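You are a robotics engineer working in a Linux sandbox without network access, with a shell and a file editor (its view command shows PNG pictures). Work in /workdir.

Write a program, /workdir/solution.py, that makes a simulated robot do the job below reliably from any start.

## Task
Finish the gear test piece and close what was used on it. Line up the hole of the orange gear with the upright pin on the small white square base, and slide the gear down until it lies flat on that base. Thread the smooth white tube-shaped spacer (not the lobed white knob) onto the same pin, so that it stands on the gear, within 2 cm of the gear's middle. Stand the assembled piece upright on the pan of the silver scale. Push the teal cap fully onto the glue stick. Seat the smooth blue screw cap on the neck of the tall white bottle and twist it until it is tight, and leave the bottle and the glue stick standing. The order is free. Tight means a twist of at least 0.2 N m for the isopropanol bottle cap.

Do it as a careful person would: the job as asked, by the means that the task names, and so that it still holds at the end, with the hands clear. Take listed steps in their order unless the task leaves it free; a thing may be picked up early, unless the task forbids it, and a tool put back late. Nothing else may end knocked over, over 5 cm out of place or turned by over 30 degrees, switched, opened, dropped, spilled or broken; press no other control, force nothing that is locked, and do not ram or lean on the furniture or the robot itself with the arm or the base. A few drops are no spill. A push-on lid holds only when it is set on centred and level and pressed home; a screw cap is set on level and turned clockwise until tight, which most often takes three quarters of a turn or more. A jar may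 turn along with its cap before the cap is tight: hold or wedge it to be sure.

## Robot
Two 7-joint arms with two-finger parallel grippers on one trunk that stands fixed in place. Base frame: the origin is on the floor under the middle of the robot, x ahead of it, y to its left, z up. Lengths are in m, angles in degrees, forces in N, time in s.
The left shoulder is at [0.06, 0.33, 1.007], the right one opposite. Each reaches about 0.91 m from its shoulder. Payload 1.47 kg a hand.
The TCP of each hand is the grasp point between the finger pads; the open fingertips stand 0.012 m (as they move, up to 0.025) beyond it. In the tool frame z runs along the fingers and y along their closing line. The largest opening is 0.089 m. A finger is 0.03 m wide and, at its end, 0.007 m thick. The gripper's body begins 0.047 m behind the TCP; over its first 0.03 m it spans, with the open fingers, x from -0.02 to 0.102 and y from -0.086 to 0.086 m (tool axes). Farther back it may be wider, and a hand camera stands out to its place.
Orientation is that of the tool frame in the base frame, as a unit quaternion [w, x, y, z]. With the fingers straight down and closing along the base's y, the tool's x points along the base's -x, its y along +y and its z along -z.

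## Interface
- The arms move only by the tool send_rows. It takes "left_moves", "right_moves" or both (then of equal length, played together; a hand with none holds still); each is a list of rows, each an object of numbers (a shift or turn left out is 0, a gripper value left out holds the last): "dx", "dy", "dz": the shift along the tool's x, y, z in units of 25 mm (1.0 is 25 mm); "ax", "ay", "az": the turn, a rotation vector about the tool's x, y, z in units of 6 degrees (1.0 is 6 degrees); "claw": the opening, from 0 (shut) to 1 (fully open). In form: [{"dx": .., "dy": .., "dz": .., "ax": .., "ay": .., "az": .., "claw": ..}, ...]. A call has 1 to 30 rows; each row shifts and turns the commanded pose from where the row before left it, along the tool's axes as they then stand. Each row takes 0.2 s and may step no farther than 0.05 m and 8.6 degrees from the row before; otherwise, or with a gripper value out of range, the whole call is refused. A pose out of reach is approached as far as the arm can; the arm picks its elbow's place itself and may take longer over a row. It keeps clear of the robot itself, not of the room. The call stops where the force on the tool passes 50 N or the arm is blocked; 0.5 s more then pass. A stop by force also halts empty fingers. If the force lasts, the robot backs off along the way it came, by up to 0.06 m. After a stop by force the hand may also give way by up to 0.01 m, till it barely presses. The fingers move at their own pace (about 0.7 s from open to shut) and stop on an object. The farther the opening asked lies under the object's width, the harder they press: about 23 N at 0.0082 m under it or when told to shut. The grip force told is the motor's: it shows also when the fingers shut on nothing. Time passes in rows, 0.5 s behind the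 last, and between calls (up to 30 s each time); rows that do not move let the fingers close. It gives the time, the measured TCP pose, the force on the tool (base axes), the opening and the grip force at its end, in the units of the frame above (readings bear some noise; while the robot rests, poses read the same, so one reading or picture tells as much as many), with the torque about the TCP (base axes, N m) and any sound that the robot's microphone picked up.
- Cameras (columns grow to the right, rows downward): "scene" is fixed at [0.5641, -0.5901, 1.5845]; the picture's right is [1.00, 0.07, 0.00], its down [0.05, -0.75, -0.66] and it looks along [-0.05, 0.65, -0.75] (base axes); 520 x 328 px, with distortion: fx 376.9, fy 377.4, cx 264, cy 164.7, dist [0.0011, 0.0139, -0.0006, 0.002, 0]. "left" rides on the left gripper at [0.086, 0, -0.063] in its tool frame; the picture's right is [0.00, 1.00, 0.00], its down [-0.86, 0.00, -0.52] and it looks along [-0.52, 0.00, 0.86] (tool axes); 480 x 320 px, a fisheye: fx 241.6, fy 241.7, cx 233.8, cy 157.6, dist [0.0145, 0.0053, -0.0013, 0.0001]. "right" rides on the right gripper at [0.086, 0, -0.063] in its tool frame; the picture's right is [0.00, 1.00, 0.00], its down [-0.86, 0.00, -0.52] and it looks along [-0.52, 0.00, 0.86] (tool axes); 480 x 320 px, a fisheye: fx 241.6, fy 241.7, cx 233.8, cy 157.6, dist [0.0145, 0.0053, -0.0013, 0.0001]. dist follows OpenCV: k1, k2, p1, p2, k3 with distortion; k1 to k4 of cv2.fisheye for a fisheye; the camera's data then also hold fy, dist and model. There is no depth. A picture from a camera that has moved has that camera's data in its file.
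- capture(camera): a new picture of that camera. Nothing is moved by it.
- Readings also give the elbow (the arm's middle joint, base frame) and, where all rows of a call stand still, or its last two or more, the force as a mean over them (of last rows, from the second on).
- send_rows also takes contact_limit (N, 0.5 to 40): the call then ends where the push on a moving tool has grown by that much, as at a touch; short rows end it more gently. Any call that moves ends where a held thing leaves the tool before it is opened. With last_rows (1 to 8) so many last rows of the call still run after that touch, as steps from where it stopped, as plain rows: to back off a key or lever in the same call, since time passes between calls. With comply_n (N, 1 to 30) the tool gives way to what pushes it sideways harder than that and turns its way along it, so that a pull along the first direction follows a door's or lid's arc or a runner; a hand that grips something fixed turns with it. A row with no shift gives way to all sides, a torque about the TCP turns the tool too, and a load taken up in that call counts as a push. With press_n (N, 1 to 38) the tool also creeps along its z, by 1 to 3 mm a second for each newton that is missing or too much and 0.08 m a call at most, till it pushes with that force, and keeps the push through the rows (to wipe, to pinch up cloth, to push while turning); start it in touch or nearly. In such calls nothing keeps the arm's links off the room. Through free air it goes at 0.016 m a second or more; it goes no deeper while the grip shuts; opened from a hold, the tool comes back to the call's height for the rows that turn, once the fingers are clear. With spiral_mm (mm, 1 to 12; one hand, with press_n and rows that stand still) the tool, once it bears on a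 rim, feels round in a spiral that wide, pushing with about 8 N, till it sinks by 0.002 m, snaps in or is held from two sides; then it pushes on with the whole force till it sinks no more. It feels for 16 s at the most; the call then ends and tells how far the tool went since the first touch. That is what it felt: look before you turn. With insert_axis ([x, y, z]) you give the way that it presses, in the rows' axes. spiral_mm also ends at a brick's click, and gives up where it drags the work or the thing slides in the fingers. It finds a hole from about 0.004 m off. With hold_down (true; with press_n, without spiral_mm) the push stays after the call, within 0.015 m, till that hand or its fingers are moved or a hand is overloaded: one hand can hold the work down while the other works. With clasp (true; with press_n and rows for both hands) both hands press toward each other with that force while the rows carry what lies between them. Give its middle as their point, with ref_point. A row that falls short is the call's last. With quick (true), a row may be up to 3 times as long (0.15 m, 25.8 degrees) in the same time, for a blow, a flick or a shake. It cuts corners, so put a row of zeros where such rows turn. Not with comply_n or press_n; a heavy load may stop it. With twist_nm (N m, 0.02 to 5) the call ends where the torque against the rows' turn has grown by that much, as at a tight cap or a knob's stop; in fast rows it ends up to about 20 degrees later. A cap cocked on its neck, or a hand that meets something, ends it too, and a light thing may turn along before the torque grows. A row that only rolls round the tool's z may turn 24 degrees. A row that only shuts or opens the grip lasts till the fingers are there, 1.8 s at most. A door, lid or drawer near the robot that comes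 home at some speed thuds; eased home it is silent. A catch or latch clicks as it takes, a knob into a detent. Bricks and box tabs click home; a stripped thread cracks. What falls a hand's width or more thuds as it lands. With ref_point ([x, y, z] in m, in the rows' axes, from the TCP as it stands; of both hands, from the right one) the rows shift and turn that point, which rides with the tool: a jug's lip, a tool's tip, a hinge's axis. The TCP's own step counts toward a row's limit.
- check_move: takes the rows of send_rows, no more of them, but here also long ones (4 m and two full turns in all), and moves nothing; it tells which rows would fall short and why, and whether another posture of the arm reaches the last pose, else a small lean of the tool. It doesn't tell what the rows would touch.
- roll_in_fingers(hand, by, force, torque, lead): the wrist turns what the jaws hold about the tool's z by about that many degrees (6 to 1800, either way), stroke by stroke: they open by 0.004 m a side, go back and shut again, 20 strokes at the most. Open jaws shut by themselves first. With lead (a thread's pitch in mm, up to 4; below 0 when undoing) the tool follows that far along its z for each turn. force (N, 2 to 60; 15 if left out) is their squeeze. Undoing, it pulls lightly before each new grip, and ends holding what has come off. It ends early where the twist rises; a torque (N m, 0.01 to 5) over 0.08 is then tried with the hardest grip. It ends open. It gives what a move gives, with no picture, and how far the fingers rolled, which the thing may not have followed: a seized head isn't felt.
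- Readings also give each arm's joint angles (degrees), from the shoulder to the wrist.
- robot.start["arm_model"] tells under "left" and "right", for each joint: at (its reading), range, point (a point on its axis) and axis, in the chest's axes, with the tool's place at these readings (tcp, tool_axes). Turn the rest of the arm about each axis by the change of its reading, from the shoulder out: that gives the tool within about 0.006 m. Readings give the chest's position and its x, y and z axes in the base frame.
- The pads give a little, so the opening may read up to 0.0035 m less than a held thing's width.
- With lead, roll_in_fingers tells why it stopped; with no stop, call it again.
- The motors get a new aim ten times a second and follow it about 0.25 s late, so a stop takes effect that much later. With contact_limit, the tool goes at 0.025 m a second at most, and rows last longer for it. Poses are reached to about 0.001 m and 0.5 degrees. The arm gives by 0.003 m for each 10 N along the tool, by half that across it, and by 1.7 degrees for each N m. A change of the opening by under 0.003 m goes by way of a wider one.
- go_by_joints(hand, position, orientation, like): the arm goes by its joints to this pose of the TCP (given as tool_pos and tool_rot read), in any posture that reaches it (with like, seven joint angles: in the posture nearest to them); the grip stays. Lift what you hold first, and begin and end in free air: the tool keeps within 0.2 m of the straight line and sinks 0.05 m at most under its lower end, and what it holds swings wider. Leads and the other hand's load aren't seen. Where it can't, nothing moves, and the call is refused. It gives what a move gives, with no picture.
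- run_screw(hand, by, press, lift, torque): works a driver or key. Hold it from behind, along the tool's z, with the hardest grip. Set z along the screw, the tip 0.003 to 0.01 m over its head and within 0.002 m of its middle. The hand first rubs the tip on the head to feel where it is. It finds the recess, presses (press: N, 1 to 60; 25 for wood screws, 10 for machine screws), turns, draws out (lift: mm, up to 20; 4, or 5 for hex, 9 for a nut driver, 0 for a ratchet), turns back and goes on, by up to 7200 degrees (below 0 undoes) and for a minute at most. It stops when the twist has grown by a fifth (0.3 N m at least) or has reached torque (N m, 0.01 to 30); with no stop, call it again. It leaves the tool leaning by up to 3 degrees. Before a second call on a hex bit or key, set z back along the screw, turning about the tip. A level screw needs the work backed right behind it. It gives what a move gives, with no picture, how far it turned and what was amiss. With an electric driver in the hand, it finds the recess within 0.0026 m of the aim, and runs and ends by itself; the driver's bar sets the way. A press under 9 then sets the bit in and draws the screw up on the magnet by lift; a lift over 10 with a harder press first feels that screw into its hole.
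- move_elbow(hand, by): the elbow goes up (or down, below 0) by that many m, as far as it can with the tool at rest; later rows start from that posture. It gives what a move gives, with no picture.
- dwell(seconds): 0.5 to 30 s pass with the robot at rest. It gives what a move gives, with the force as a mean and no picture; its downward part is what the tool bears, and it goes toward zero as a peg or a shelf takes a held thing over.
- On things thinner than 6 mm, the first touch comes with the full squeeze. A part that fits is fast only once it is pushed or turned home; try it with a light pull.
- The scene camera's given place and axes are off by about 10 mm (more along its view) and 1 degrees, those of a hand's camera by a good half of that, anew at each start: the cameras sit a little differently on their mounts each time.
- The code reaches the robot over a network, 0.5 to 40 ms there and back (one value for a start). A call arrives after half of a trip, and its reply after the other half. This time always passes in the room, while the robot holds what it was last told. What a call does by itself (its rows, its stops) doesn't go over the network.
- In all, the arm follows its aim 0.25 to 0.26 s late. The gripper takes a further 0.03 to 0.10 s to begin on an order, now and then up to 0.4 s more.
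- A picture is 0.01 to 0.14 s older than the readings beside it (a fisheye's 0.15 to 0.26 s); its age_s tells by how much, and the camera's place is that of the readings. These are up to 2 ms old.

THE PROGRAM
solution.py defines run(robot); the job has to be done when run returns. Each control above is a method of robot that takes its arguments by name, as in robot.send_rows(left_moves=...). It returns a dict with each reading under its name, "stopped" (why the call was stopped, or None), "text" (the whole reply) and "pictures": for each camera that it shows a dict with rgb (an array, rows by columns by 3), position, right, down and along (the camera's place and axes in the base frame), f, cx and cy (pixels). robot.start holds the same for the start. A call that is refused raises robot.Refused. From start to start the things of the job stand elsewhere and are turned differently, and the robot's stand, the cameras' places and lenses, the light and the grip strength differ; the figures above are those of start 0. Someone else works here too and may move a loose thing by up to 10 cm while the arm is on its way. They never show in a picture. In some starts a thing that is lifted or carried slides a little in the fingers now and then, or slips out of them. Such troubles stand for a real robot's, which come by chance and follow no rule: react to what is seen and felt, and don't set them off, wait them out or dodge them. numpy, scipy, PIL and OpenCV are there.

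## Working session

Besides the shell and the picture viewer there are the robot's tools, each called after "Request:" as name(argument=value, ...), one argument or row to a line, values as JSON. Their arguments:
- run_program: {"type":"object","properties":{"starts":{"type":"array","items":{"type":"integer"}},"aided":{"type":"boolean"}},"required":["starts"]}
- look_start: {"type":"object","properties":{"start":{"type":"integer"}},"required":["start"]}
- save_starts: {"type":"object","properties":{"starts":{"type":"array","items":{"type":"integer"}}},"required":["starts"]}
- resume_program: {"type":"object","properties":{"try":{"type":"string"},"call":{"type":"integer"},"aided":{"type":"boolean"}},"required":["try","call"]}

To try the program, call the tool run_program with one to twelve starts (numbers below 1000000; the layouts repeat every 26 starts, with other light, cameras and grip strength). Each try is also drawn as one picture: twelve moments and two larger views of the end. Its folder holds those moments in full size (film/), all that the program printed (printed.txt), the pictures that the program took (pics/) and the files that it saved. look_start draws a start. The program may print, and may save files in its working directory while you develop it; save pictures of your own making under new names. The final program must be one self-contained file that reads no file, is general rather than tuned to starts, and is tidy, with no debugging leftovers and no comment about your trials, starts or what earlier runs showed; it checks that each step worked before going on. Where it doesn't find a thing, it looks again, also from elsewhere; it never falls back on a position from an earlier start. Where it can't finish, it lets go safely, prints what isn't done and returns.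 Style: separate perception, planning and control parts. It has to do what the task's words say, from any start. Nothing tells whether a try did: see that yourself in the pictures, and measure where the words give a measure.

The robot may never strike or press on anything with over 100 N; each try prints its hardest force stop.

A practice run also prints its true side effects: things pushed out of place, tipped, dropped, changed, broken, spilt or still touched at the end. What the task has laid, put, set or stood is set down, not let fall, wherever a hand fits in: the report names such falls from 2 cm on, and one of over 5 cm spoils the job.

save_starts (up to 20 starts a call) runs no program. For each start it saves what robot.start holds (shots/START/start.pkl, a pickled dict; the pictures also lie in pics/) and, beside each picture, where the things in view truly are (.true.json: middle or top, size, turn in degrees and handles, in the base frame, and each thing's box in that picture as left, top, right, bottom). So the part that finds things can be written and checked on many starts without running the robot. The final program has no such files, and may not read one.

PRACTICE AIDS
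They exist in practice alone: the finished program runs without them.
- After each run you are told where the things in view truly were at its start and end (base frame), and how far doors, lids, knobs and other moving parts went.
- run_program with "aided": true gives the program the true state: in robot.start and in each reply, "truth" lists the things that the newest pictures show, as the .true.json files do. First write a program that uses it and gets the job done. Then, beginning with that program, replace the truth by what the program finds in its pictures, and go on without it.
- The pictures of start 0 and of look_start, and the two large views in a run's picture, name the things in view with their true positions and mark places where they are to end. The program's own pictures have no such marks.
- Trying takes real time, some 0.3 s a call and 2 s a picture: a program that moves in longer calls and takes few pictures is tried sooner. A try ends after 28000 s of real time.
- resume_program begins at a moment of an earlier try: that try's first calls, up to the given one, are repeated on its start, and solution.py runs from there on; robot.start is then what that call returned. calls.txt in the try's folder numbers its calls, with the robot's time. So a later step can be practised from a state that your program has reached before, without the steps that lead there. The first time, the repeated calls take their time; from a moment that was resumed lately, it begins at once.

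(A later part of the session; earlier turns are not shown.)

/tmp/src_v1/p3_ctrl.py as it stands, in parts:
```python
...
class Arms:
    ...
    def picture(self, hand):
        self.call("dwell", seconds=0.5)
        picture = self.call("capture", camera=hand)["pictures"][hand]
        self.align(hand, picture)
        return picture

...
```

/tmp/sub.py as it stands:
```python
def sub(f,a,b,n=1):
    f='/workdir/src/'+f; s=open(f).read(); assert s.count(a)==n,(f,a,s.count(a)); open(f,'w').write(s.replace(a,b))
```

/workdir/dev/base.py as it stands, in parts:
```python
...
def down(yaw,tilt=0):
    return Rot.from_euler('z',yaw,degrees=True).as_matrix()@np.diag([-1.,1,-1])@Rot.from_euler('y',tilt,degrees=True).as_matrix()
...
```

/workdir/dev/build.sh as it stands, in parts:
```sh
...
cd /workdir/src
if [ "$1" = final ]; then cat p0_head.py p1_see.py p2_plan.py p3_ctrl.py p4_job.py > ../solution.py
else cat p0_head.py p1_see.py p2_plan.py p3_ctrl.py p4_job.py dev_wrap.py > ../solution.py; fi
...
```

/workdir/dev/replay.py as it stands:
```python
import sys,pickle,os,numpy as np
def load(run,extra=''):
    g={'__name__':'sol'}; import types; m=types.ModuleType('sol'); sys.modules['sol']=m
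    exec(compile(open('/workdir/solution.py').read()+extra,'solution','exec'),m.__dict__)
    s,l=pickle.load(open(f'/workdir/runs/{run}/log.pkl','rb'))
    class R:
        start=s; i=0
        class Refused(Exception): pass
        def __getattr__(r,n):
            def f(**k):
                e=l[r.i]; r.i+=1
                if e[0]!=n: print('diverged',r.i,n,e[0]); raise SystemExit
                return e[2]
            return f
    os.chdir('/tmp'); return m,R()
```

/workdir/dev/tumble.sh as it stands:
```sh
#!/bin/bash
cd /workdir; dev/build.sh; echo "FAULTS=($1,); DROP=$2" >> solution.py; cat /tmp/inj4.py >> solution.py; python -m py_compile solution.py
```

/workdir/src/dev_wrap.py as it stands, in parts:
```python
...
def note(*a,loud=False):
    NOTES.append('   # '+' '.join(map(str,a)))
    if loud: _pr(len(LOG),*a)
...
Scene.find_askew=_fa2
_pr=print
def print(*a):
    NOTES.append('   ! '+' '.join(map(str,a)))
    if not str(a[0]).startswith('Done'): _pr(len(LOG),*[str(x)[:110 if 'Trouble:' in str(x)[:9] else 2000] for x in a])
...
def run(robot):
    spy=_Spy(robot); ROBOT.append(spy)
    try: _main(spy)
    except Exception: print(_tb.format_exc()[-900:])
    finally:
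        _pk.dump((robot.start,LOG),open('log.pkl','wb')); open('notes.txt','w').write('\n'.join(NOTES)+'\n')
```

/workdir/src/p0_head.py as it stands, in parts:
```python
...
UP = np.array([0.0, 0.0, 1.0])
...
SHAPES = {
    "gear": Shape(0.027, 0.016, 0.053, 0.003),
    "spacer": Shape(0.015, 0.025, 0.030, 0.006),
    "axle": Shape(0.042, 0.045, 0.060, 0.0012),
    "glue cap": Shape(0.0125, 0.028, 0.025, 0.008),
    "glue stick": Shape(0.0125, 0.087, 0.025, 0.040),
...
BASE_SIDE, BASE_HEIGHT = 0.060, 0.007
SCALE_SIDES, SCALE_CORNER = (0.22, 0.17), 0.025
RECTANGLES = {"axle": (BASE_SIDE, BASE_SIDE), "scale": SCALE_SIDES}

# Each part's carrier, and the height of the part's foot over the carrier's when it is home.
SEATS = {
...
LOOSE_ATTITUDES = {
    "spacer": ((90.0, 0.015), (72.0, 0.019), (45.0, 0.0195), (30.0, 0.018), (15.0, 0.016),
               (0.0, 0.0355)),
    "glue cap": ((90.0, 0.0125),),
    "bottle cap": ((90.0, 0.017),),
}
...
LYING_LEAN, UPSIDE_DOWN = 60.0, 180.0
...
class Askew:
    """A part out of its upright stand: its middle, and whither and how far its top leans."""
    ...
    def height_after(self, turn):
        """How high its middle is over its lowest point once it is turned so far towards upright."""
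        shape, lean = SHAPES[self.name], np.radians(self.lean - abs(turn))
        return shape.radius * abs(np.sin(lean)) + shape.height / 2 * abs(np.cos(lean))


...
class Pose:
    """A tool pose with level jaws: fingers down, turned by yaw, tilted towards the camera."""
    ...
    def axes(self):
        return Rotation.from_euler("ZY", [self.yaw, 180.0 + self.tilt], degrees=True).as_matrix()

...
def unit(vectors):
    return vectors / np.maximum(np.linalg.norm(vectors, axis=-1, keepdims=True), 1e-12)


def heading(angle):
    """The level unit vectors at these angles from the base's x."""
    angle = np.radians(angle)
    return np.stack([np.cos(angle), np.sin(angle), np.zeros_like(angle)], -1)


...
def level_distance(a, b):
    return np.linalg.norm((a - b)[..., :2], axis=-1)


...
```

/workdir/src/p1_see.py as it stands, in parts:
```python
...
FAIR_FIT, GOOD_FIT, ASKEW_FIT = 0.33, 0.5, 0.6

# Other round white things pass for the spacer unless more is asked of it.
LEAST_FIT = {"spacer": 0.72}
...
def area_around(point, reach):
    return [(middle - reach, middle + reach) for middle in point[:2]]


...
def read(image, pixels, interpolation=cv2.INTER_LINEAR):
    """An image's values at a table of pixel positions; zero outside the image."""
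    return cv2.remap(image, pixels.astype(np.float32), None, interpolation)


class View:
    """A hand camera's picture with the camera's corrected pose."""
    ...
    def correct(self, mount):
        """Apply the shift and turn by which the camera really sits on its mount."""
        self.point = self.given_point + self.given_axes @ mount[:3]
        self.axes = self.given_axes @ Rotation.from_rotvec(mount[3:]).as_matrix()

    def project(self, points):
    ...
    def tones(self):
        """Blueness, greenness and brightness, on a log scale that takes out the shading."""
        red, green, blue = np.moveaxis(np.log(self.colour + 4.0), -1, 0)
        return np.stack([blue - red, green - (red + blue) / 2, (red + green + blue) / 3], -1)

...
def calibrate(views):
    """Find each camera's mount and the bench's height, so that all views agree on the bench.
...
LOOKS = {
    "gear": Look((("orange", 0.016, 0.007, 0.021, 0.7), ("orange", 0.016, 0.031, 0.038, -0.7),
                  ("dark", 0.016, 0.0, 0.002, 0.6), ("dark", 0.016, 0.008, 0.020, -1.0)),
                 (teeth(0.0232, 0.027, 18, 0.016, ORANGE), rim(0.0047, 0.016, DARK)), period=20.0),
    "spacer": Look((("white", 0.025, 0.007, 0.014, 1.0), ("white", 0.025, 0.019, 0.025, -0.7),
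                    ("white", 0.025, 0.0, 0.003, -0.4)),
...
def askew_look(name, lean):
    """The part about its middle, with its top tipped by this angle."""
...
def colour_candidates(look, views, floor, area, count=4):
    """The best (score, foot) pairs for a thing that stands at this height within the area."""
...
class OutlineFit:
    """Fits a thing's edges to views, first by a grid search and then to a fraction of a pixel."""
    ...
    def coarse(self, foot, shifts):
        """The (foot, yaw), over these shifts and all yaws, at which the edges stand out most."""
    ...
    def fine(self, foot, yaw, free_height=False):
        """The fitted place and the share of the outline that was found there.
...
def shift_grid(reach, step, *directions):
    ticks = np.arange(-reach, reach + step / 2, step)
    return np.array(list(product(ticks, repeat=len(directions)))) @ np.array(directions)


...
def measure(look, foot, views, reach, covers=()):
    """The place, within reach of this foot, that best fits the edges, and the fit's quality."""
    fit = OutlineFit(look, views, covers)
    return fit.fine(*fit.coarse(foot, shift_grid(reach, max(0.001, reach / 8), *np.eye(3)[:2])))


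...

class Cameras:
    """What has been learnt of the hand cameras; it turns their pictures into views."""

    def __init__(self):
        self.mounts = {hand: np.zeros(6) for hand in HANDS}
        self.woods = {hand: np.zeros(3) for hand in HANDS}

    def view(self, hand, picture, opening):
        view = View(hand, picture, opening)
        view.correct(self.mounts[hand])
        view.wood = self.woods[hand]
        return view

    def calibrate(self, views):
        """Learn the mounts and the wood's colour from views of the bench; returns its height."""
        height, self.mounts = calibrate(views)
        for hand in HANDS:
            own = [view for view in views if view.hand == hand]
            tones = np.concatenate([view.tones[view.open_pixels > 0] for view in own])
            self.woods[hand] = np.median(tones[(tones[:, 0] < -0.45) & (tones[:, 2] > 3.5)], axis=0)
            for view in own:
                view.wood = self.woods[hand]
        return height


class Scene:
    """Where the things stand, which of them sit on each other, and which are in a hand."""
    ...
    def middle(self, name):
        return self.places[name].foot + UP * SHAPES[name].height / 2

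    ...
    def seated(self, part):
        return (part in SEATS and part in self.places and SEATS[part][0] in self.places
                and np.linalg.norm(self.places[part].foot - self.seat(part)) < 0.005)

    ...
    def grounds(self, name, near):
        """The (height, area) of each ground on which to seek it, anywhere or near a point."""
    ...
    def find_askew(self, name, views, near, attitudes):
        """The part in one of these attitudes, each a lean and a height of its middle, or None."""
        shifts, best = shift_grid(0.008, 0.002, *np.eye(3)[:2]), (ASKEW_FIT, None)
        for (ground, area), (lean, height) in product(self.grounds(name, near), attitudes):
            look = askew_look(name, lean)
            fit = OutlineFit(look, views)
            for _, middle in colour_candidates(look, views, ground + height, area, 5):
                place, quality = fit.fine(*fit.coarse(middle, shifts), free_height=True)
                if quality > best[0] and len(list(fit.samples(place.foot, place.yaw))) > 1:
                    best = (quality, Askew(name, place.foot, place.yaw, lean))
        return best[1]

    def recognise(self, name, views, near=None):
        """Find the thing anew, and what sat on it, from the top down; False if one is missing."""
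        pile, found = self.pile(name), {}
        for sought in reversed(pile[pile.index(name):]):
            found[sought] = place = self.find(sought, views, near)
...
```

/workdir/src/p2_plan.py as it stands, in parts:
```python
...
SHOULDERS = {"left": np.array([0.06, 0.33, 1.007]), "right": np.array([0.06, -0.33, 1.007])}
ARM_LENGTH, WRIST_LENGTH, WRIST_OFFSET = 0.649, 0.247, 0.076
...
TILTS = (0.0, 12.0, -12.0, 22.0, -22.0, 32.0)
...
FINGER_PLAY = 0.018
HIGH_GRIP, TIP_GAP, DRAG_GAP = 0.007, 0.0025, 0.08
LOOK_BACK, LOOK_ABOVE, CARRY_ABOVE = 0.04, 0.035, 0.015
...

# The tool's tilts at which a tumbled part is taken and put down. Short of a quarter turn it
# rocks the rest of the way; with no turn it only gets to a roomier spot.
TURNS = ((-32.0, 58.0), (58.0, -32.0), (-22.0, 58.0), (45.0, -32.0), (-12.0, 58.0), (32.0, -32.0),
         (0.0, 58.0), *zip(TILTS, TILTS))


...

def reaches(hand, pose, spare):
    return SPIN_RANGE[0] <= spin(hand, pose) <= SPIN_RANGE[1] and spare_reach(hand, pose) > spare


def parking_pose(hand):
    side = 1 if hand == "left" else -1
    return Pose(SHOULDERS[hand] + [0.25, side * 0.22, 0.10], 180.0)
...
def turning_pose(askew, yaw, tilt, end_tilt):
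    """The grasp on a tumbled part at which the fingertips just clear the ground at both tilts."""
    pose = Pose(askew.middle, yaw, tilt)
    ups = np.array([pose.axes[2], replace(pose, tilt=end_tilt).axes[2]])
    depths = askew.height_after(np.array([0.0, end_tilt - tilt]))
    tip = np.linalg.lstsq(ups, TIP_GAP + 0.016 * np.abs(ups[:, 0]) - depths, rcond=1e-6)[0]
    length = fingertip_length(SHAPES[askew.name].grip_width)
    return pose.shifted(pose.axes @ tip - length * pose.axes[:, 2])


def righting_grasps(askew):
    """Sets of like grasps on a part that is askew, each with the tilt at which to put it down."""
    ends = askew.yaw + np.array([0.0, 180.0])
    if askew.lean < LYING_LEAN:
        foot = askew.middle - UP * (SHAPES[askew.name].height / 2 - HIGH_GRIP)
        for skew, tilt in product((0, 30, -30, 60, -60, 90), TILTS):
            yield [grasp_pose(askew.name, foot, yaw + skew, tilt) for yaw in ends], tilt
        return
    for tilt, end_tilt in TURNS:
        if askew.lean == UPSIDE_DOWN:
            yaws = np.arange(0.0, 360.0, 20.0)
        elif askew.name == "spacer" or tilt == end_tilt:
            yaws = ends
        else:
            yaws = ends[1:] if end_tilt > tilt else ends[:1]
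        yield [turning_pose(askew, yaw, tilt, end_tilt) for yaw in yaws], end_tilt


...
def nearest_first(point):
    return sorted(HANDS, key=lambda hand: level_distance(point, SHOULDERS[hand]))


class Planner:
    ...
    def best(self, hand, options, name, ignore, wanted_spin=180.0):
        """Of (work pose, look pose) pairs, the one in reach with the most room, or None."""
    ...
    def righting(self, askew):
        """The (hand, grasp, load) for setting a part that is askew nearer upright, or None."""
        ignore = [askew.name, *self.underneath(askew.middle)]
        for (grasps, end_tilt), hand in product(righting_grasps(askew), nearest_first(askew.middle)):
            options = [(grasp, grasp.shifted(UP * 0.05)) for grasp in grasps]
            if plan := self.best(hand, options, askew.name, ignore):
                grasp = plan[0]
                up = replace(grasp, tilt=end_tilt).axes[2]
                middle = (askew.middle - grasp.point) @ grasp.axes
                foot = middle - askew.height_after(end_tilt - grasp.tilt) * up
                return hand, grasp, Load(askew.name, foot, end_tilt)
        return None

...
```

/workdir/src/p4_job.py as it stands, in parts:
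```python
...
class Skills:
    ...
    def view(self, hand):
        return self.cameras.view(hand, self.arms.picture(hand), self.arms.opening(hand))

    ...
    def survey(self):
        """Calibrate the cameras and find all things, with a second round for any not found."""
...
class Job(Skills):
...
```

```bash
cd /workdir; cat > /tmp/e3.py <<'E'
import sys; sys.path.insert(0,'/tmp')
from sub import sub
sub('p2_plan.py','''# The tool's tilts at which a tumbled part is taken and put down. Short of a quarter turn it
# rocks the rest of the way; with no turn it only gets to a roomier spot.
TURNS = ((-32.0, 58.0), (58.0, -32.0), (-22.0, 58.0), (45.0, -32.0), (-12.0, 58.0), (32.0, -32.0),
         (0.0, 58.0), *zip(TILTS, TILTS))
''','''# The tool's tilts at which a tumbled part is taken and put down. Laying it on its side takes a
# quarter turn; on the way to its foot it rocks the rest by itself.
TURNS_TO_SIDE = ((-32.0, 58.0), (58.0, -32.0))
TURNS_TO_FOOT = ((-32.0, 45.0), (45.0, -32.0), (-22.0, 45.0), (32.0, -32.0), (-12.0, 58.0),
                 (0.0, 58.0))
''')
sub('p2_plan.py','HIGH_GRIP, TIP_GAP, DRAG_GAP = 0.007, 0.0025, 0.08','HIGH_GRIP, DRAG_GAP = 0.007, 0.08')
sub('p2_plan.py','''    """The grasp on a tumbled part at which the fingertips just clear the ground at both tilts."""
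    pose = Pose(askew.middle, yaw, tilt)
    ups = np.array([pose.axes[2], replace(pose, tilt=end_tilt).axes[2]])
    depths = askew.height_after(np.array([0.0, end_tilt - tilt]))
    tip = np.linalg.lstsq(ups, TIP_GAP + 0.016 * np.abs(ups[:, 0]) - depths, rcond=1e-6)[0]
''','''    """The deepest grasp on a tumbled part: the fingertips just clear the ground at the first
    tilt, and come down on it just ahead of the part at the second."""
    pose = Pose(askew.middle, yaw, tilt)
    ups = np.array([pose.axes[2], replace(pose, tilt=end_tilt).axes[2]])
    gaps = (0.002, 0.002 if end_tilt == tilt else -0.003)
    depths = askew.height_after(np.array([0.0, end_tilt - tilt])) - gaps
    tip = np.linalg.lstsq(ups, 0.016 * np.abs(ups[:, 0]) - depths, rcond=1e-6)[0]
''')
sub('p2_plan.py','''    """Sets of like grasps on a part that is askew, each with the tilt at which to put it down."""
''','''    """Sets of like grasps on a part that is askew, each with the tilt at which to put it down.

    The last ones do not turn the part, and only get it to a roomier spot.
    """
''')
sub('p2_plan.py','''    for tilt, end_tilt in TURNS:
''','''    turns = TURNS_TO_SIDE if askew.lean == UPSIDE_DOWN else TURNS_TO_FOOT
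    for tilt, end_tilt in (*turns, *zip(TILTS, TILTS)):
''')
sub('p2_plan.py','''        for (grasps, end_tilt), hand in product(righting_grasps(askew), nearest_first(askew.middle)):
''','''        hands = nearest_first(askew.middle)
        for hand, (grasps, end_tilt) in product(hands, righting_grasps(askew)):
''')
sub('p2_plan.py','''def reaches(hand, pose, spare):
    return''','''def reaches(hand, pose, spare):
    """A hand that lies nearly flat needs its wrist well out, or the elbow folds shut."""
    wrist = pose.point - WRIST_LENGTH * pose.axes[:, 2]
    if pose.tilt > max(TILTS) and level_distance(wrist, SHOULDERS[hand]) < 0.36:
        return False
    return''')
E
python /tmp/e3.py; dev/build.sh
cat > /tmp/collect.py <<'E'
# gather end views of caps from logged runs: close upright / upside-down views and askew triples
import sys,pickle,glob,os; sys.path.insert(0,'/workdir/dev')
from replay import load
import numpy as np
from multiprocessing import Pool
TN={'glue stick cap':'glue cap','isopropanol bottle cap':'bottle cap'}
def one(run):
    out='/tmp/caps/'+run+'.pkl'
    if os.path.exists(out): return
    try:
        m,r=load(run); m._pr=lambda *a:None
        s,log=pickle.load(open('/workdir/runs/'+run+'/log.pkl','rb'))
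        if 'truth' not in s: return
        views=[m.View(h,s['pictures'][h],.089) for h in m.HANDS]+[m.View(e[1]['camera'],e[2]['pictures'][e[1]['camera']],.089) for e in log if e[0]=='capture' and 'survey' in e[3]]
        cam=m.Cameras(); H=cam.calibrate(views); R=[]; w={h:.089 for h in m.HANDS}
        for i,(n,k,rep,st) in enumerate(log):
            for h in m.HANDS: w[h]=rep.get(h+'_width',w[h])
            if n=='capture' and ('observe' in st and ('pick' in st) or 'search_nearby' in st or 'search' in st and 'tour' in st):
                t=rep['truth']; t=t if isinstance(t,list) else t['things']; h=k['camera']
                R.append((i+1,st,h,rep['pictures'][h],w[h],{TN[x['name']]:x for x in t if x['name'] in TN}))
        pickle.dump((cam.mounts,cam.woods,H,R),open(out,'wb'))
    except BaseException as e: print(run,repr(e)[:80])
os.makedirs('/tmp/caps',exist_ok=True)
runs=[os.path.basename(os.path.dirname(f)) for p in sys.argv[1:] for f in sorted(glob.glob('/workdir/runs/%s*/log.pkl'%p))]
print(len(runs))
with Pool(os.cpu_count()) as P: P.map(one,runs,1)
E
nproc; time OMP_NUM_THREADS=1 python /tmp/collect.py 018 020 023 026 027 034 035 036; ls /tmp/caps | wc -l
```

```text
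1964 ../solution.py
2
71
71
real	7m8.732s
user	10m28.426s
sys	0m22.993s
```

```bash
cd /workdir; cat > /tmp/t33.py <<'E'
import sys,pickle,glob,os; sys.path.insert(0,'/workdir/dev')
from replay import load
import numpy as np, cv2
m,r=load('035_start1101'); m._pr=lambda *a:None
S=[]  # (name,kind,run,call,views,centre,axis)
for f in sorted(glob.glob('/tmp/caps/*.pkl')):
    mounts,woods,H,R=pickle.load(open(f,'rb')); cam=m.Cameras(); cam.mounts,cam.woods=mounts,woods; run=os.path.basename(f)[:-4]
    grp=[]
    for j,(c,st,h,pic,w,T) in enumerate(R):
        if 'pick' in st and 'search' not in st:
            v=cam.view(h,pic,w)
            for n,t in T.items():
                ce=np.array(t['centre'])
                if m.level_distance(ce,v.tool_point)<.06 and ce[2]<.79 and (t['tilt']<5 or t['tilt']>170):
                    p,q=m.measure(m.LOOKS[n],np.array([*ce[:2],H]),[v],.008)
                    if q>.45: S.append((n,'down' if t['tilt']>90 else 'up',run,c,[(h,pic,w,mounts[h])],p.foot+m.UP*m.SHAPES[n].height/2,m.UP,q))
        if 'search_nearby' in st:
            grp=(grp if grp and c-grp[-1][0]<6 else [])+[R[j]]
            if len(grp)==3:
                V=[cam.view(*g[2:5]) for g in grp]
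                for n,t in {**grp[0][5],**grp[1][5],**T}.items():
                    ce=np.array(t['centre'])
                    if abs(t['tilt']-90)<5 and m.level_distance(ce,V[0].tool_point)<.2:
                        a=m.Scene(H).find_askew(n,V,ce,m.LOOSE_ATTITUDES[n])
                        if a: S.append((n,'side',run,c,[(*g[2:5],mounts[g[2]]) for g in grp],a.middle,m.heading(a.yaw),0))
                        else: print('miss',run,c,n)
pickle.dump(S,open('/tmp/capset.pkl','wb'))
import collections; print(collections.Counter(s[:2] for s in S)); print([round(s[7],2) for s in S if s[1]=='down'])
E
OMP_NUM_THREADS=1 python /tmp/t33.py
cat > /tmp/t34.py <<'E'
import sys,pickle; sys.path.insert(0,'/workdir/dev')
from replay import load
import numpy as np, cv2
m,r=load('035_start1101')
S=pickle.load(open('/tmp/capset.pkl','rb'))
def views(s):
    V=[]
    for h,pic,w,mo in s[4]: v=m.View(h,pic,w); v.correct(mo); V.append(v)
    return V
def flat(v,n,c,out):
    sight=m.unit(v.point-c); far=-m.unit(sight-(sight@out)*out); side=np.cross(out,far); R=m.SHAPES[n].radius*1.4
    a,b=np.meshgrid(np.linspace(-R,R,96),np.linspace(-R,R,96))
    return m.read(v.picture['rgb'],v.project(c+a[...,None]*side+b[...,None]*far),cv2.INTER_CUBIC).copy(),sight@out
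if __name__=='__main__':
    T=[]; k=0
    for i,s in enumerate(S):
        if s[1]=='up':
            k+=1
            if k%9: continue
        for v in views(s):
            for sg in ((1,-1) if s[1]=='side' else (1,)):
                im,c=flat(v,s[0],s[5]+sg*s[6]*m.SHAPES[s[0]].height/2,sg*s[6])
                if c>.25:
                    im=(255*(im/255.)**.6).astype(np.uint8); cv2.putText(im,f'{i}{s[1][0]}{"+" if sg>0 else "-"}{c:.1f}',(1,11),0,.4,(255,255,255),1); T.append((s[1],im))
    T=[t for _,t in sorted(T,key=lambda x:x[0])]
    while len(T)%14: T.append(T[0]*0)
    cv2.imwrite('/tmp/a.png',np.vstack([np.hstack(T[i:i+14]) for i in range(0,len(T),14)])[...,::-1])
E
OMP_NUM_THREADS=1 python /tmp/t34.py
```

```text
Counter({('bottle cap', 'up'): 83, ('glue cap', 'up'): 79, ('glue cap', 'side'): 9, ('bottle cap', 'side'): 8, ('bottle cap', 'down'): 8, ('glue cap', 'down'): 3})
[np.float64(0.93), np.float64(1.0), np.float64(0.87), np.float64(0.83), np.float64(0.85), np.float64(0.96), np.float64(0.8), np.float64(0.98), np.float64(0.83), np.float64(0.85), np.float64(0.85)]
```

View /tmp/a.png

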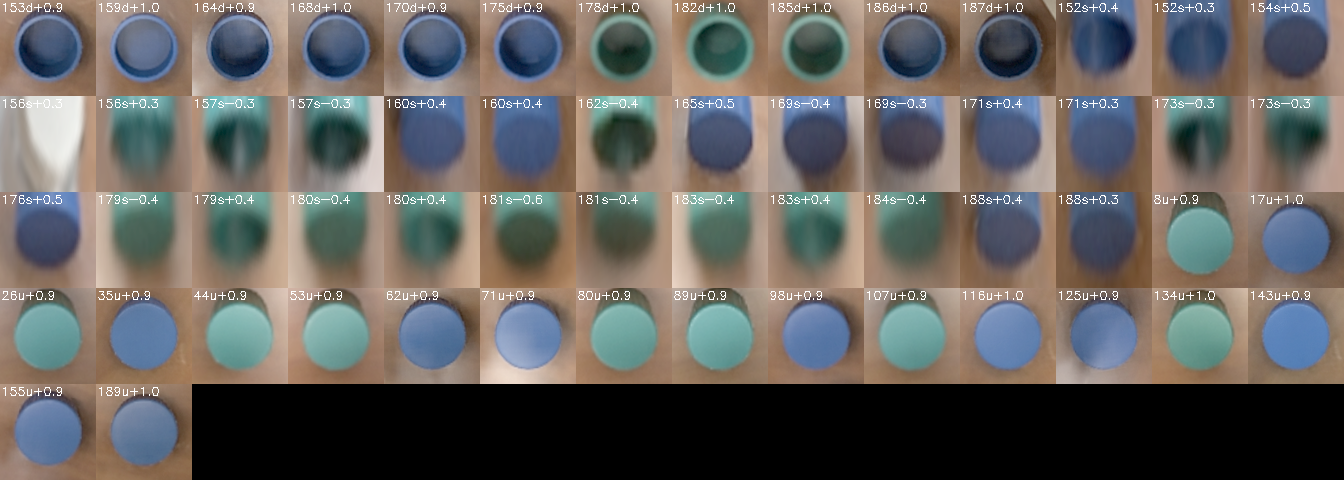

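```bash
cd /workdir; cat > /tmp/t35.py <<'E'
exec(open('/tmp/t34.py').read().split("if __name__")[0])
OPEN={(152,1),(156,1),(157,-1),(162,-1),(173,-1),(179,1),(180,1),(183,1)}
def uneven(v,n,c,out,A,B):
    sight=m.unit(v.point-c); side=m.unit(np.cross(out,sight)); far=np.cross(out,side); cs=sight@out
    g=m.shift_grid(1,.125,*np.eye(2)); g=g[np.hypot(*g.T)<=1]
    R=m.SHAPES[n].radius
    P=c+R*(A*g[:,:1]*side+B*cs*g[:,1:]*far)
    L=m.read(np.ascontiguousarray(v.tones[...,2]),v.project(P)[None])[0]
    X=np.c_[np.ones(len(g)),g]; return np.std(L-X@np.linalg.lstsq(X,L,rcond=None)[0])
VV=[views(s) for s in S]
for A,B in((.7,.7),(.8,.8),(.85,.85),(.9,.9),(.7,.4),(.8,.4)):
    out={}
    for i,s in enumerate(S):
        for v in VV[i]:
            for sg in ((1,-1) if s[1]=='side' else (1,)):
                c=s[5]+sg*s[6]*m.SHAPES[s[0]].height/2
                if m.unit(v.point-c)@(sg*s[6])>.25: out.setdefault((s[1],(i,sg) in OPEN),[]).append(uneven(v,s[0],c,sg*s[6],A,B))
    print(A,B); 
    for k,x in out.items():
        x=np.sort(x)*100; print('  ',k,len(x),(x[-6:] if k in(('up',False),('side',False)) else x[:8]).round(1), np.median(x).round(1))
E
OMP_NUM_THREADS=1 python /tmp/t35.py
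```

```text
0.7 0.7
   ('up', False) 162 [5.3 5.4 5.5 5.6 5.8 5.9] 1.9
   ('side', True) 12 [10.5 11.3 11.4 12.1 12.9 13.  13.  14.1] 13.0
   ('down', False) 11 [11.7 17.4 21.9 22.2 22.9 23.  25.1 26.2] 23.0
   ('side', False) 17 [1.6 1.6 1.7 2.  2.3 5.9] 1.4
0.8 0.8
   ('up', False) 162 [6.3 6.5 6.6 6.7 6.7 6.7] 2.4
   ('side', True) 12 [11.5 12.1 13.  13.4 14.2 14.2 14.3 17.7] 14.3
   ('down', False) 11 [22.9 23.2 23.8 24.1 24.3 24.7 26.1 26.3] 24.7
   ('side', False) 17 [3.1 3.7 4.  4.4 4.8 9. ] 1.7
0.85 0.85
   ('up', False) 162 [7.  7.2 7.2 7.2 7.3 7.4] 2.7
   ('side', True) 12 [11.2 12.9 13.6 14.6 15.  15.8 16.1 19.5] 16.0
   ('down', False) 11 [23.2 24.4 24.6 24.7 26.6 26.7 27.5 32.4] 26.7
   ('side', False) 17 [ 4.2  5.6  6.3  6.6  7.  10.9] 2.0
0.9 0.9
   ('up', False) 162 [7.7 7.7 7.7 7.8 7.8 8. ] 3.1
   ('side', True) 12 [11.3 13.7 14.  16.7 16.9 17.8 18.5 21.5] 18.2
   ('down', False) 11 [25.4 26.8 27.3 29.  30.  30.1 31.4 37.8] 30.1
   ('side', False) 17 [ 5.5  8.   9.   9.3  9.8 13.1] 3.5
0.7 0.4
   ('up', False) 162 [4.2 4.3 4.6 4.7 4.8 4.9] 1.2
   ('side', True) 12 [10.4 11.4 11.5 11.9 12.9 13.1 13.1 14.2] 13.1
   ('down', False) 11 [ 8.4 12.5 17.1 17.3 19.2 21.2 21.9 22. ] 21.2
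   ('side', False) 17 [1.5 1.6 1.7 1.9 2.2 5.9] 1.3
0.8 0.4
   ('up', False) 162 [4.9 4.9 5.2 5.3 5.6 5.7] 1.4
   ('side', True) 12 [11.7 12.1 13.2 13.4 14.2 14.4 14.5 17.4] 14.5
   ('down', False) 11 [12.1 16.4 20.2 20.7 22.1 23.7 24.6 26.8] 23.7
   ('side', False) 17 [2.8 2.8 3.7 4.1 4.5 8.9] 1.8
```

```bash
cd /workdir; cat > /tmp/e4.py <<'E'
import sys; sys.path.insert(0,'/tmp')
from sub import sub
sub('p0_head.py','''RECTANGLES = {"axle": (BASE_SIDE, BASE_SIDE), "scale": SCALE_SIDES}
''','''RECTANGLES = {"axle": (BASE_SIDE, BASE_SIDE), "scale": SCALE_SIDES}
CAPS = ("glue cap", "bottle cap")
''')
sub('p1_see.py','''# Other round white things pass''','''# A cap's open end is patchier than this, seen from the side and from above.
OPEN_FROM_SIDE, OPEN_FROM_ABOVE = 0.08, 0.14

# Other round white things pass''')
sub('p1_see.py','''class Cameras:''','''def patchiness(cap, middle, outward, views):
    """How unevenly one end of a cap is shaded; an end that no view shows counts as in doubt."""
    centre, spreads = middle + outward * SHAPES[cap].height / 2, []
    disc = shift_grid(0.8, 0.1, *np.eye(2))
    disc = disc[np.hypot(*disc.T) < 0.81]
    slopes = np.column_stack([disc, np.ones(len(disc))])
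    for view in views:
        sight = unit(view.point - centre)
        across, facing = unit(np.cross(outward, sight)), sight @ outward
        spokes = SHAPES[cap].radius * np.array([across, facing * np.cross(outward, across)])
        pixels = view.project(centre + disc @ spokes)[None]
        if facing > 0.25 and read(view.open_pixels, pixels, cv2.INTER_NEAREST).all():
            shades = read(view.tones, pixels)[0, :, 2]
            spreads.append(np.std(shades - slopes @ np.linalg.lstsq(slopes, shades, rcond=None)[0]))
    return np.mean(spreads or OPEN_FROM_SIDE)


def with_closed_top(askew, views):
    """A lying cap with its closed end counted as its top."""
    top, bottom = (patchiness(askew.name, askew.middle, heading(askew.yaw + turn), views)
                   for turn in (0.0, 180.0))
    return replace(askew, yaw=askew.yaw + 180.0) if top > bottom else askew


class Cameras:''')
sub('p1_see.py','''                    best = (quality, Askew(name, place.foot, place.yaw, lean))
        return best[1]
''','''                    best = (quality, Askew(name, place.foot, place.yaw, lean))
        return with_closed_top(best[1], views) if best[1] and name in CAPS else best[1]

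    def is_upside_down(self, name, view):
        return (name in CAPS and not self.seated(name)
                and patchiness(name, self.middle(name), UP, [view]) > OPEN_FROM_ABOVE)
''')
s=open('/workdir/src/dev_wrap.py').read()
s=s.replace("_pr=print\n","""_pa=patchiness
def patchiness(c,m,o,v):
    r=_pa(c,m,o,v); note('patchy',c,round(r,3),loud=o[2]>.5 and .075<r<.2); return r
_pr=print
""")
open('/workdir/src/dev_wrap.py','w').write(s)
E
python /tmp/e4.py; dev/build.sh
cat > /tmp/t36.py <<'E'
exec(open('/tmp/t34.py').read().split("if __name__")[0])
m._pr=lambda *a:None
up=[m.patchiness(s[0],s[5],m.UP,views(s)) for s in S if s[1]=='up']; print(np.sort(up)[-8:].round(3).tolist(),sum(np.array(up)==.08))
print([round(m.patchiness(s[0],s[5],m.UP,views(s)),2) for s in S if s[1]=='down'])
print([(i,*[round(float(m.patchiness(s[0],s[5],g*s[6],views(s))),2) for g in(1,-1)]) for i,s in enumerate(S) if s[1]=='side'])
# false finds of an askew part in whole-bench views where none is askew
import time
for run in('036_start1111','036_start1112','036_start1113','036_start1116','027_start1035','027_start1040'):
    m,r=load(run); m._pr=lambda *a:None; j=m.Job(r); VV=[]; t0=j.tour
    j.tour=lambda a:(VV.extend(x:=t0(a)),x)[1]
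    j.survey(); m.ASKEW_FIT=.3
    for n in m.LOOSE_ATTITUDES:
        t=time.time(); out=[]
        for (g,area),(lean,h) in m.product(j.scene.grounds(n,None),m.LOOSE_ATTITUDES[n]):
            look=m.askew_look(n,lean); fit=m.OutlineFit(look,VV)
            for sc,mid in m.colour_candidates(look,VV,g+h,area,5):
                p,q=fit.fine(*fit.coarse(mid,m.shift_grid(.008,.002,*np.eye(3)[:2])),free_height=True)
                out.append((round(float(q),2),round(float(sc),1),lean,round(float(p.foot[2]-g-h),3),'own' if m.level_distance(p.foot,j.scene.places[n].foot)<.02 else p.foot[:2].round(2).tolist()))
        out.sort(key=lambda o:-o[0]); print(run[-4:],n,round(time.time()-t),[o for o in out if o[-1]=='own'][:1],[o for o in out if o[-1]!='own'][:2])
E
OMP_NUM_THREADS=1 python /tmp/t36.py
```

```text
1999 ../solution.py
[0.065, 0.067, 0.069, 0.07, 0.071, 0.071, 0.071, 0.08] 1
[np.float64(0.26), np.float64(0.25), np.float64(0.24), np.float64(0.23), np.float64(0.28), np.float64(0.26), np.float64(0.36), np.float64(0.29), np.float64(0.3), np.float64(0.24), np.float64(0.34)]
[(152, 0.17, 0.08), (154, 0.01, 0.08), (156, 0.12, 0.08), (157, 0.08, 0.25), (160, 0.02, 0.08), (162, 0.08, 0.15), (165, 0.01, 0.08), (169, 0.08, 0.02), (171, 0.01, 0.08), (173, 0.08, 0.27), (176, 0.01, 0.08), (179, 0.16, 0.06), (180, 0.15, 0.06), (181, 0.08, 0.08), (183, 0.14, 0.06), (184, 0.08, 0.04), (188, 0.02, 0.08)]
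1111 spacer 28 [(0.73, 0.8, 15.0, -0.004, 'own')] [(0.7, 0.1, 45.0, -0.011, [0.86, -0.11]), (0.51, 0.2, 45.0, -0.008, [0.72, 0.53])]
1111 glue cap 2 [(0.41, 0.6, 90.0, -0.001, 'own')] [(0.33, 0.0, 90.0, -0.003, [0.55, 0.28]), (0.3, 0.2, 90.0, 0.004, [0.68, 0.16])]
1111 bottle cap 3 [(0.32, 0.9, 90.0, 0.001, 'own')] [(0.36, 0.0, 90.0, -0.004, [0.86, -0.19]), (0.33, 0.0, 90.0, -0.001, [0.86, -0.15])]
1112 spacer 29 [(0.69, 0.8, 15.0, -0.003, 'own')] [(0.48, 0.2, 45.0, -0.006, [0.67, 0.52]), (0.42, 1.0, 90.0, -0.0, [0.61, -0.23])]
1112 glue cap 2 [(0.52, 0.7, 90.0, 0.0, 'own')] [(0.48, 0.0, 90.0, -0.009, [0.48, 0.47]), (0.34, 0.3, 90.0, 0.002, [0.58, 0.22])]
1112 bottle cap 3 [(0.25, 0.9, 90.0, -0.002, 'own')] [(0.42, 1.0, 90.0, -0.004, [0.75, 0.15]), (0.34, 0.1, 90.0, -0.001, [0.81, -0.03])]
1113 spacer 24 [(0.84, 0.8, 15.0, -0.003, 'own')] [(0.62, 0.2, 30.0, -0.001, [0.9, -0.14]), (0.54, 0.2, 45.0, 0.002, [0.89, -0.14])]
1113 glue cap 3 [(0.45, 0.7, 90.0, 0.003, 'own')] [(0.37, 0.3, 90.0, -0.003, [0.68, 0.17]), (0.35, 0.0, 90.0, 0.004, [0.69, -0.15])]
1113 bottle cap 2 [(0.26, 1.0, 90.0, -0.002, 'own')] [(0.51, 0.0, 90.0, -0.0, [0.91, -0.2]), (0.42, 0.0, 90.0, 0.002, [0.89, -0.24])]
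1116 spacer 28 [(0.63, 0.8, 15.0, -0.003, 'own')] [(0.72, 0.1, 30.0, -0.009, [0.86, -0.16]), (0.64, 0.1, 45.0, -0.01, [0.86, -0.13])]
1116 glue cap 2 [(0.42, 0.8, 90.0, -0.0, 'own')] [(0.4, 0.2, 90.0, -0.001, [0.63, 0.17]), (0.25, 0.2, 90.0, 0.003, [0.67, 0.11])]
1116 bottle cap 2 [(0.27, 0.9, 90.0, 0.0, 'own')] [(0.42, 0.0, 90.0, -0.001, [0.86, -0.2]), (0.4, 0.0, 90.0, 0.001, [0.85, -0.19])]
1035 spacer 21 [(0.83, 0.7, 15.0, -0.003, 'own')] [(0.64, 0.2, 30.0, 0.007, [0.9, -0.18]), (0.61, 0.2, 0.0, 0.002, [0.89, -0.16])]
1035 glue cap 2 [(0.48, 0.7, 90.0, 0.001, 'own')] [(0.29, 0.0, 90.0, 0.001, [0.63, 0.06]), (0.26, 0.3, 90.0, -0.003, [0.68, 0.18])]
1035 bottle cap 2 [(0.29, 1.0, 90.0, 0.0, 'own')] [(0.35, 0.7, 90.0, -0.002, [0.7, -0.37]), (0.31, 0.0, 90.0, 0.002, [0.89, -0.24])]
1040 spacer 30 [(0.71, 0.8, 15.0, -0.002, 'own')] [(0.71, 0.2, 30.0, -0.003, [0.9, -0.15]), (0.69, 0.2, 15.0, -0.001, [0.9, -0.14])]
1040 glue cap 3 [(0.43, 0.7, 90.0, -0.0, 'own')] [(0.39, 0.0, 90.0, -0.006, [0.41, 0.09]), (0.35, 0.0, 90.0, -0.0, [0.69, -0.2])]
1040 bottle cap 3 [(0.29, 1.0, 90.0, 0.002, 'own')] [(0.44, 0.0, 90.0, -0.0, [0.9, -0.13]), (0.35, 0.3, 90.0, -0.001, [0.91, -0.07])]
```

```bash
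cd /workdir; L=$(grep -l "askew (array" runs/*/notes.txt | xargs -n1 dirname | xargs -n1 basename | tr '\n' ' '); echo $L | wc -w; sed -e "s#/tmp/caps#/tmp/spc#g" -e "s#^TN=.*#TN={'printed spacer':'spacer'}#" /tmp/collect.py > /tmp/collect2.py; OMP_NUM_THREADS=1 python /tmp/collect2.py $L
cat > /tmp/t37.py <<'E'
import sys,pickle,glob,os; sys.path.insert(0,'/workdir/dev')
from replay import load
import numpy as np
m,r=load('035_start1101'); m._pr=lambda *a:None
res=[]
for f in sorted(glob.glob('/tmp/spc/*.pkl')):
    mounts,woods,H,R=pickle.load(open(f,'rb')); cam=m.Cameras(); cam.mounts,cam.woods=mounts,woods; grp=[]
    for j,(c,st,h,pic,w,T) in enumerate(R):
        if 'search_nearby' in st:
            grp=(grp if grp and c-grp[-1][0]<6 else [])+[R[j]]
            if len(grp)==3 and 'spacer' in T and T['spacer']['tilt']>8:
                V=[cam.view(*g[2:5]) for g in grp]; ce=np.array(T['spacer']['centre']); best=(0,)
                for lean,hh in (m.PINNED_ATTITUDES if ce[2]-H>.039 else m.LOOSE_ATTITUDES)['spacer']:
                    look=m.askew_look('spacer',lean); fit=m.OutlineFit(look,V)
                    for sc,mid in m.colour_candidates(look,V,H+hh,m.area_around(ce,.04),2):
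                        p,q=fit.fine(*fit.coarse(mid,m.shift_grid(.008,.002,*np.eye(3)[:2])),free_height=True)
                        if q>best[0] and m.level_distance(p.foot,ce)<.006: best=(q,sc,lean)
                if best[0]>.6: res.append((round(float(best[1]),2),round(float(best[0]),2),int(best[2]),round(ce[2]-.76,3).item()))
print(len(res),sorted(res)[:14])
E
OMP_NUM_THREADS=1 python /tmp/t37.py
```

```text
25
25
72 [(0.35, 0.71, 15, 0.017), (0.51, 0.61, 15, 0.017), (0.54, 0.65, 15, 0.017), (0.63, 0.65, 15, 0.012), (0.7, 0.62, 72, 0.02), (0.7, 0.63, 72, 0.02), (0.71, 0.71, 72, 0.02), (0.71, 0.73, 72, 0.02), (0.71, 0.73, 72, 0.02), (0.72, 0.72, 72, 0.02), (0.72, 0.75, 72, 0.02), (0.72, 0.87, 23, 0.047), (0.72, 0.97, 15, 0.046), (0.73, 0.75, 72, 0.02)]
```

```bash
cd /workdir; cat > /tmp/e5.py <<'E'
import sys; sys.path.insert(0,'/tmp')
from sub import sub
sub('p1_see.py','''        shifts, best = shift_grid(0.008, 0.002, *np.eye(3)[:2]), (ASKEW_FIT, None)
        for (ground, area), (lean, height) in product(self.grounds(name, near), attitudes):
            look = askew_look(name, lean)
            fit = OutlineFit(look, views)
            for _, middle in colour_candidates(look, views, ground + height, area, 5):
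                place, quality''','''        bench, area = self.grounds(name, near)[0]
        shifts, best = shift_grid(0.008, 0.002, *np.eye(3)[:2]), (ASKEW_FIT, None)
        for lean, height in attitudes:
            look = askew_look(name, lean)
            fit = OutlineFit(look, views)
            for score, middle in colour_candidates(look, views, bench + height, area, 5):
                if score < 0.3:
                    break
                place, quality''')
E
python /tmp/e5.py; dev/tumble.sh "'glue cap','bottle cap'" .012; grep -n "def search_askew" -A12 src/p4_job.py
```

```text
2002 ../solution.py
94:    def search_askew(self, name, views, near=None):
95-        """If the views show that the top of the thing's pile is askew, begin to put that right."""
96-        part = self.scene.pile(name)[-1]
97-        pinned = part in PINNED_ATTITUDES and self.scene.seated(part)
98-        attitudes = (PINNED_ATTITUDES if pinned else LOOSE_ATTITUDES).get(part, ())
99-        askew = self.scene.find_askew(part, views, near, attitudes)
100-        if askew and pinned:
101-            self.draw_from_scale(askew.middle)
102-        elif askew:
103-            self.stand_up(askew)
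104-
105-    # ---- moving ----
106-
```

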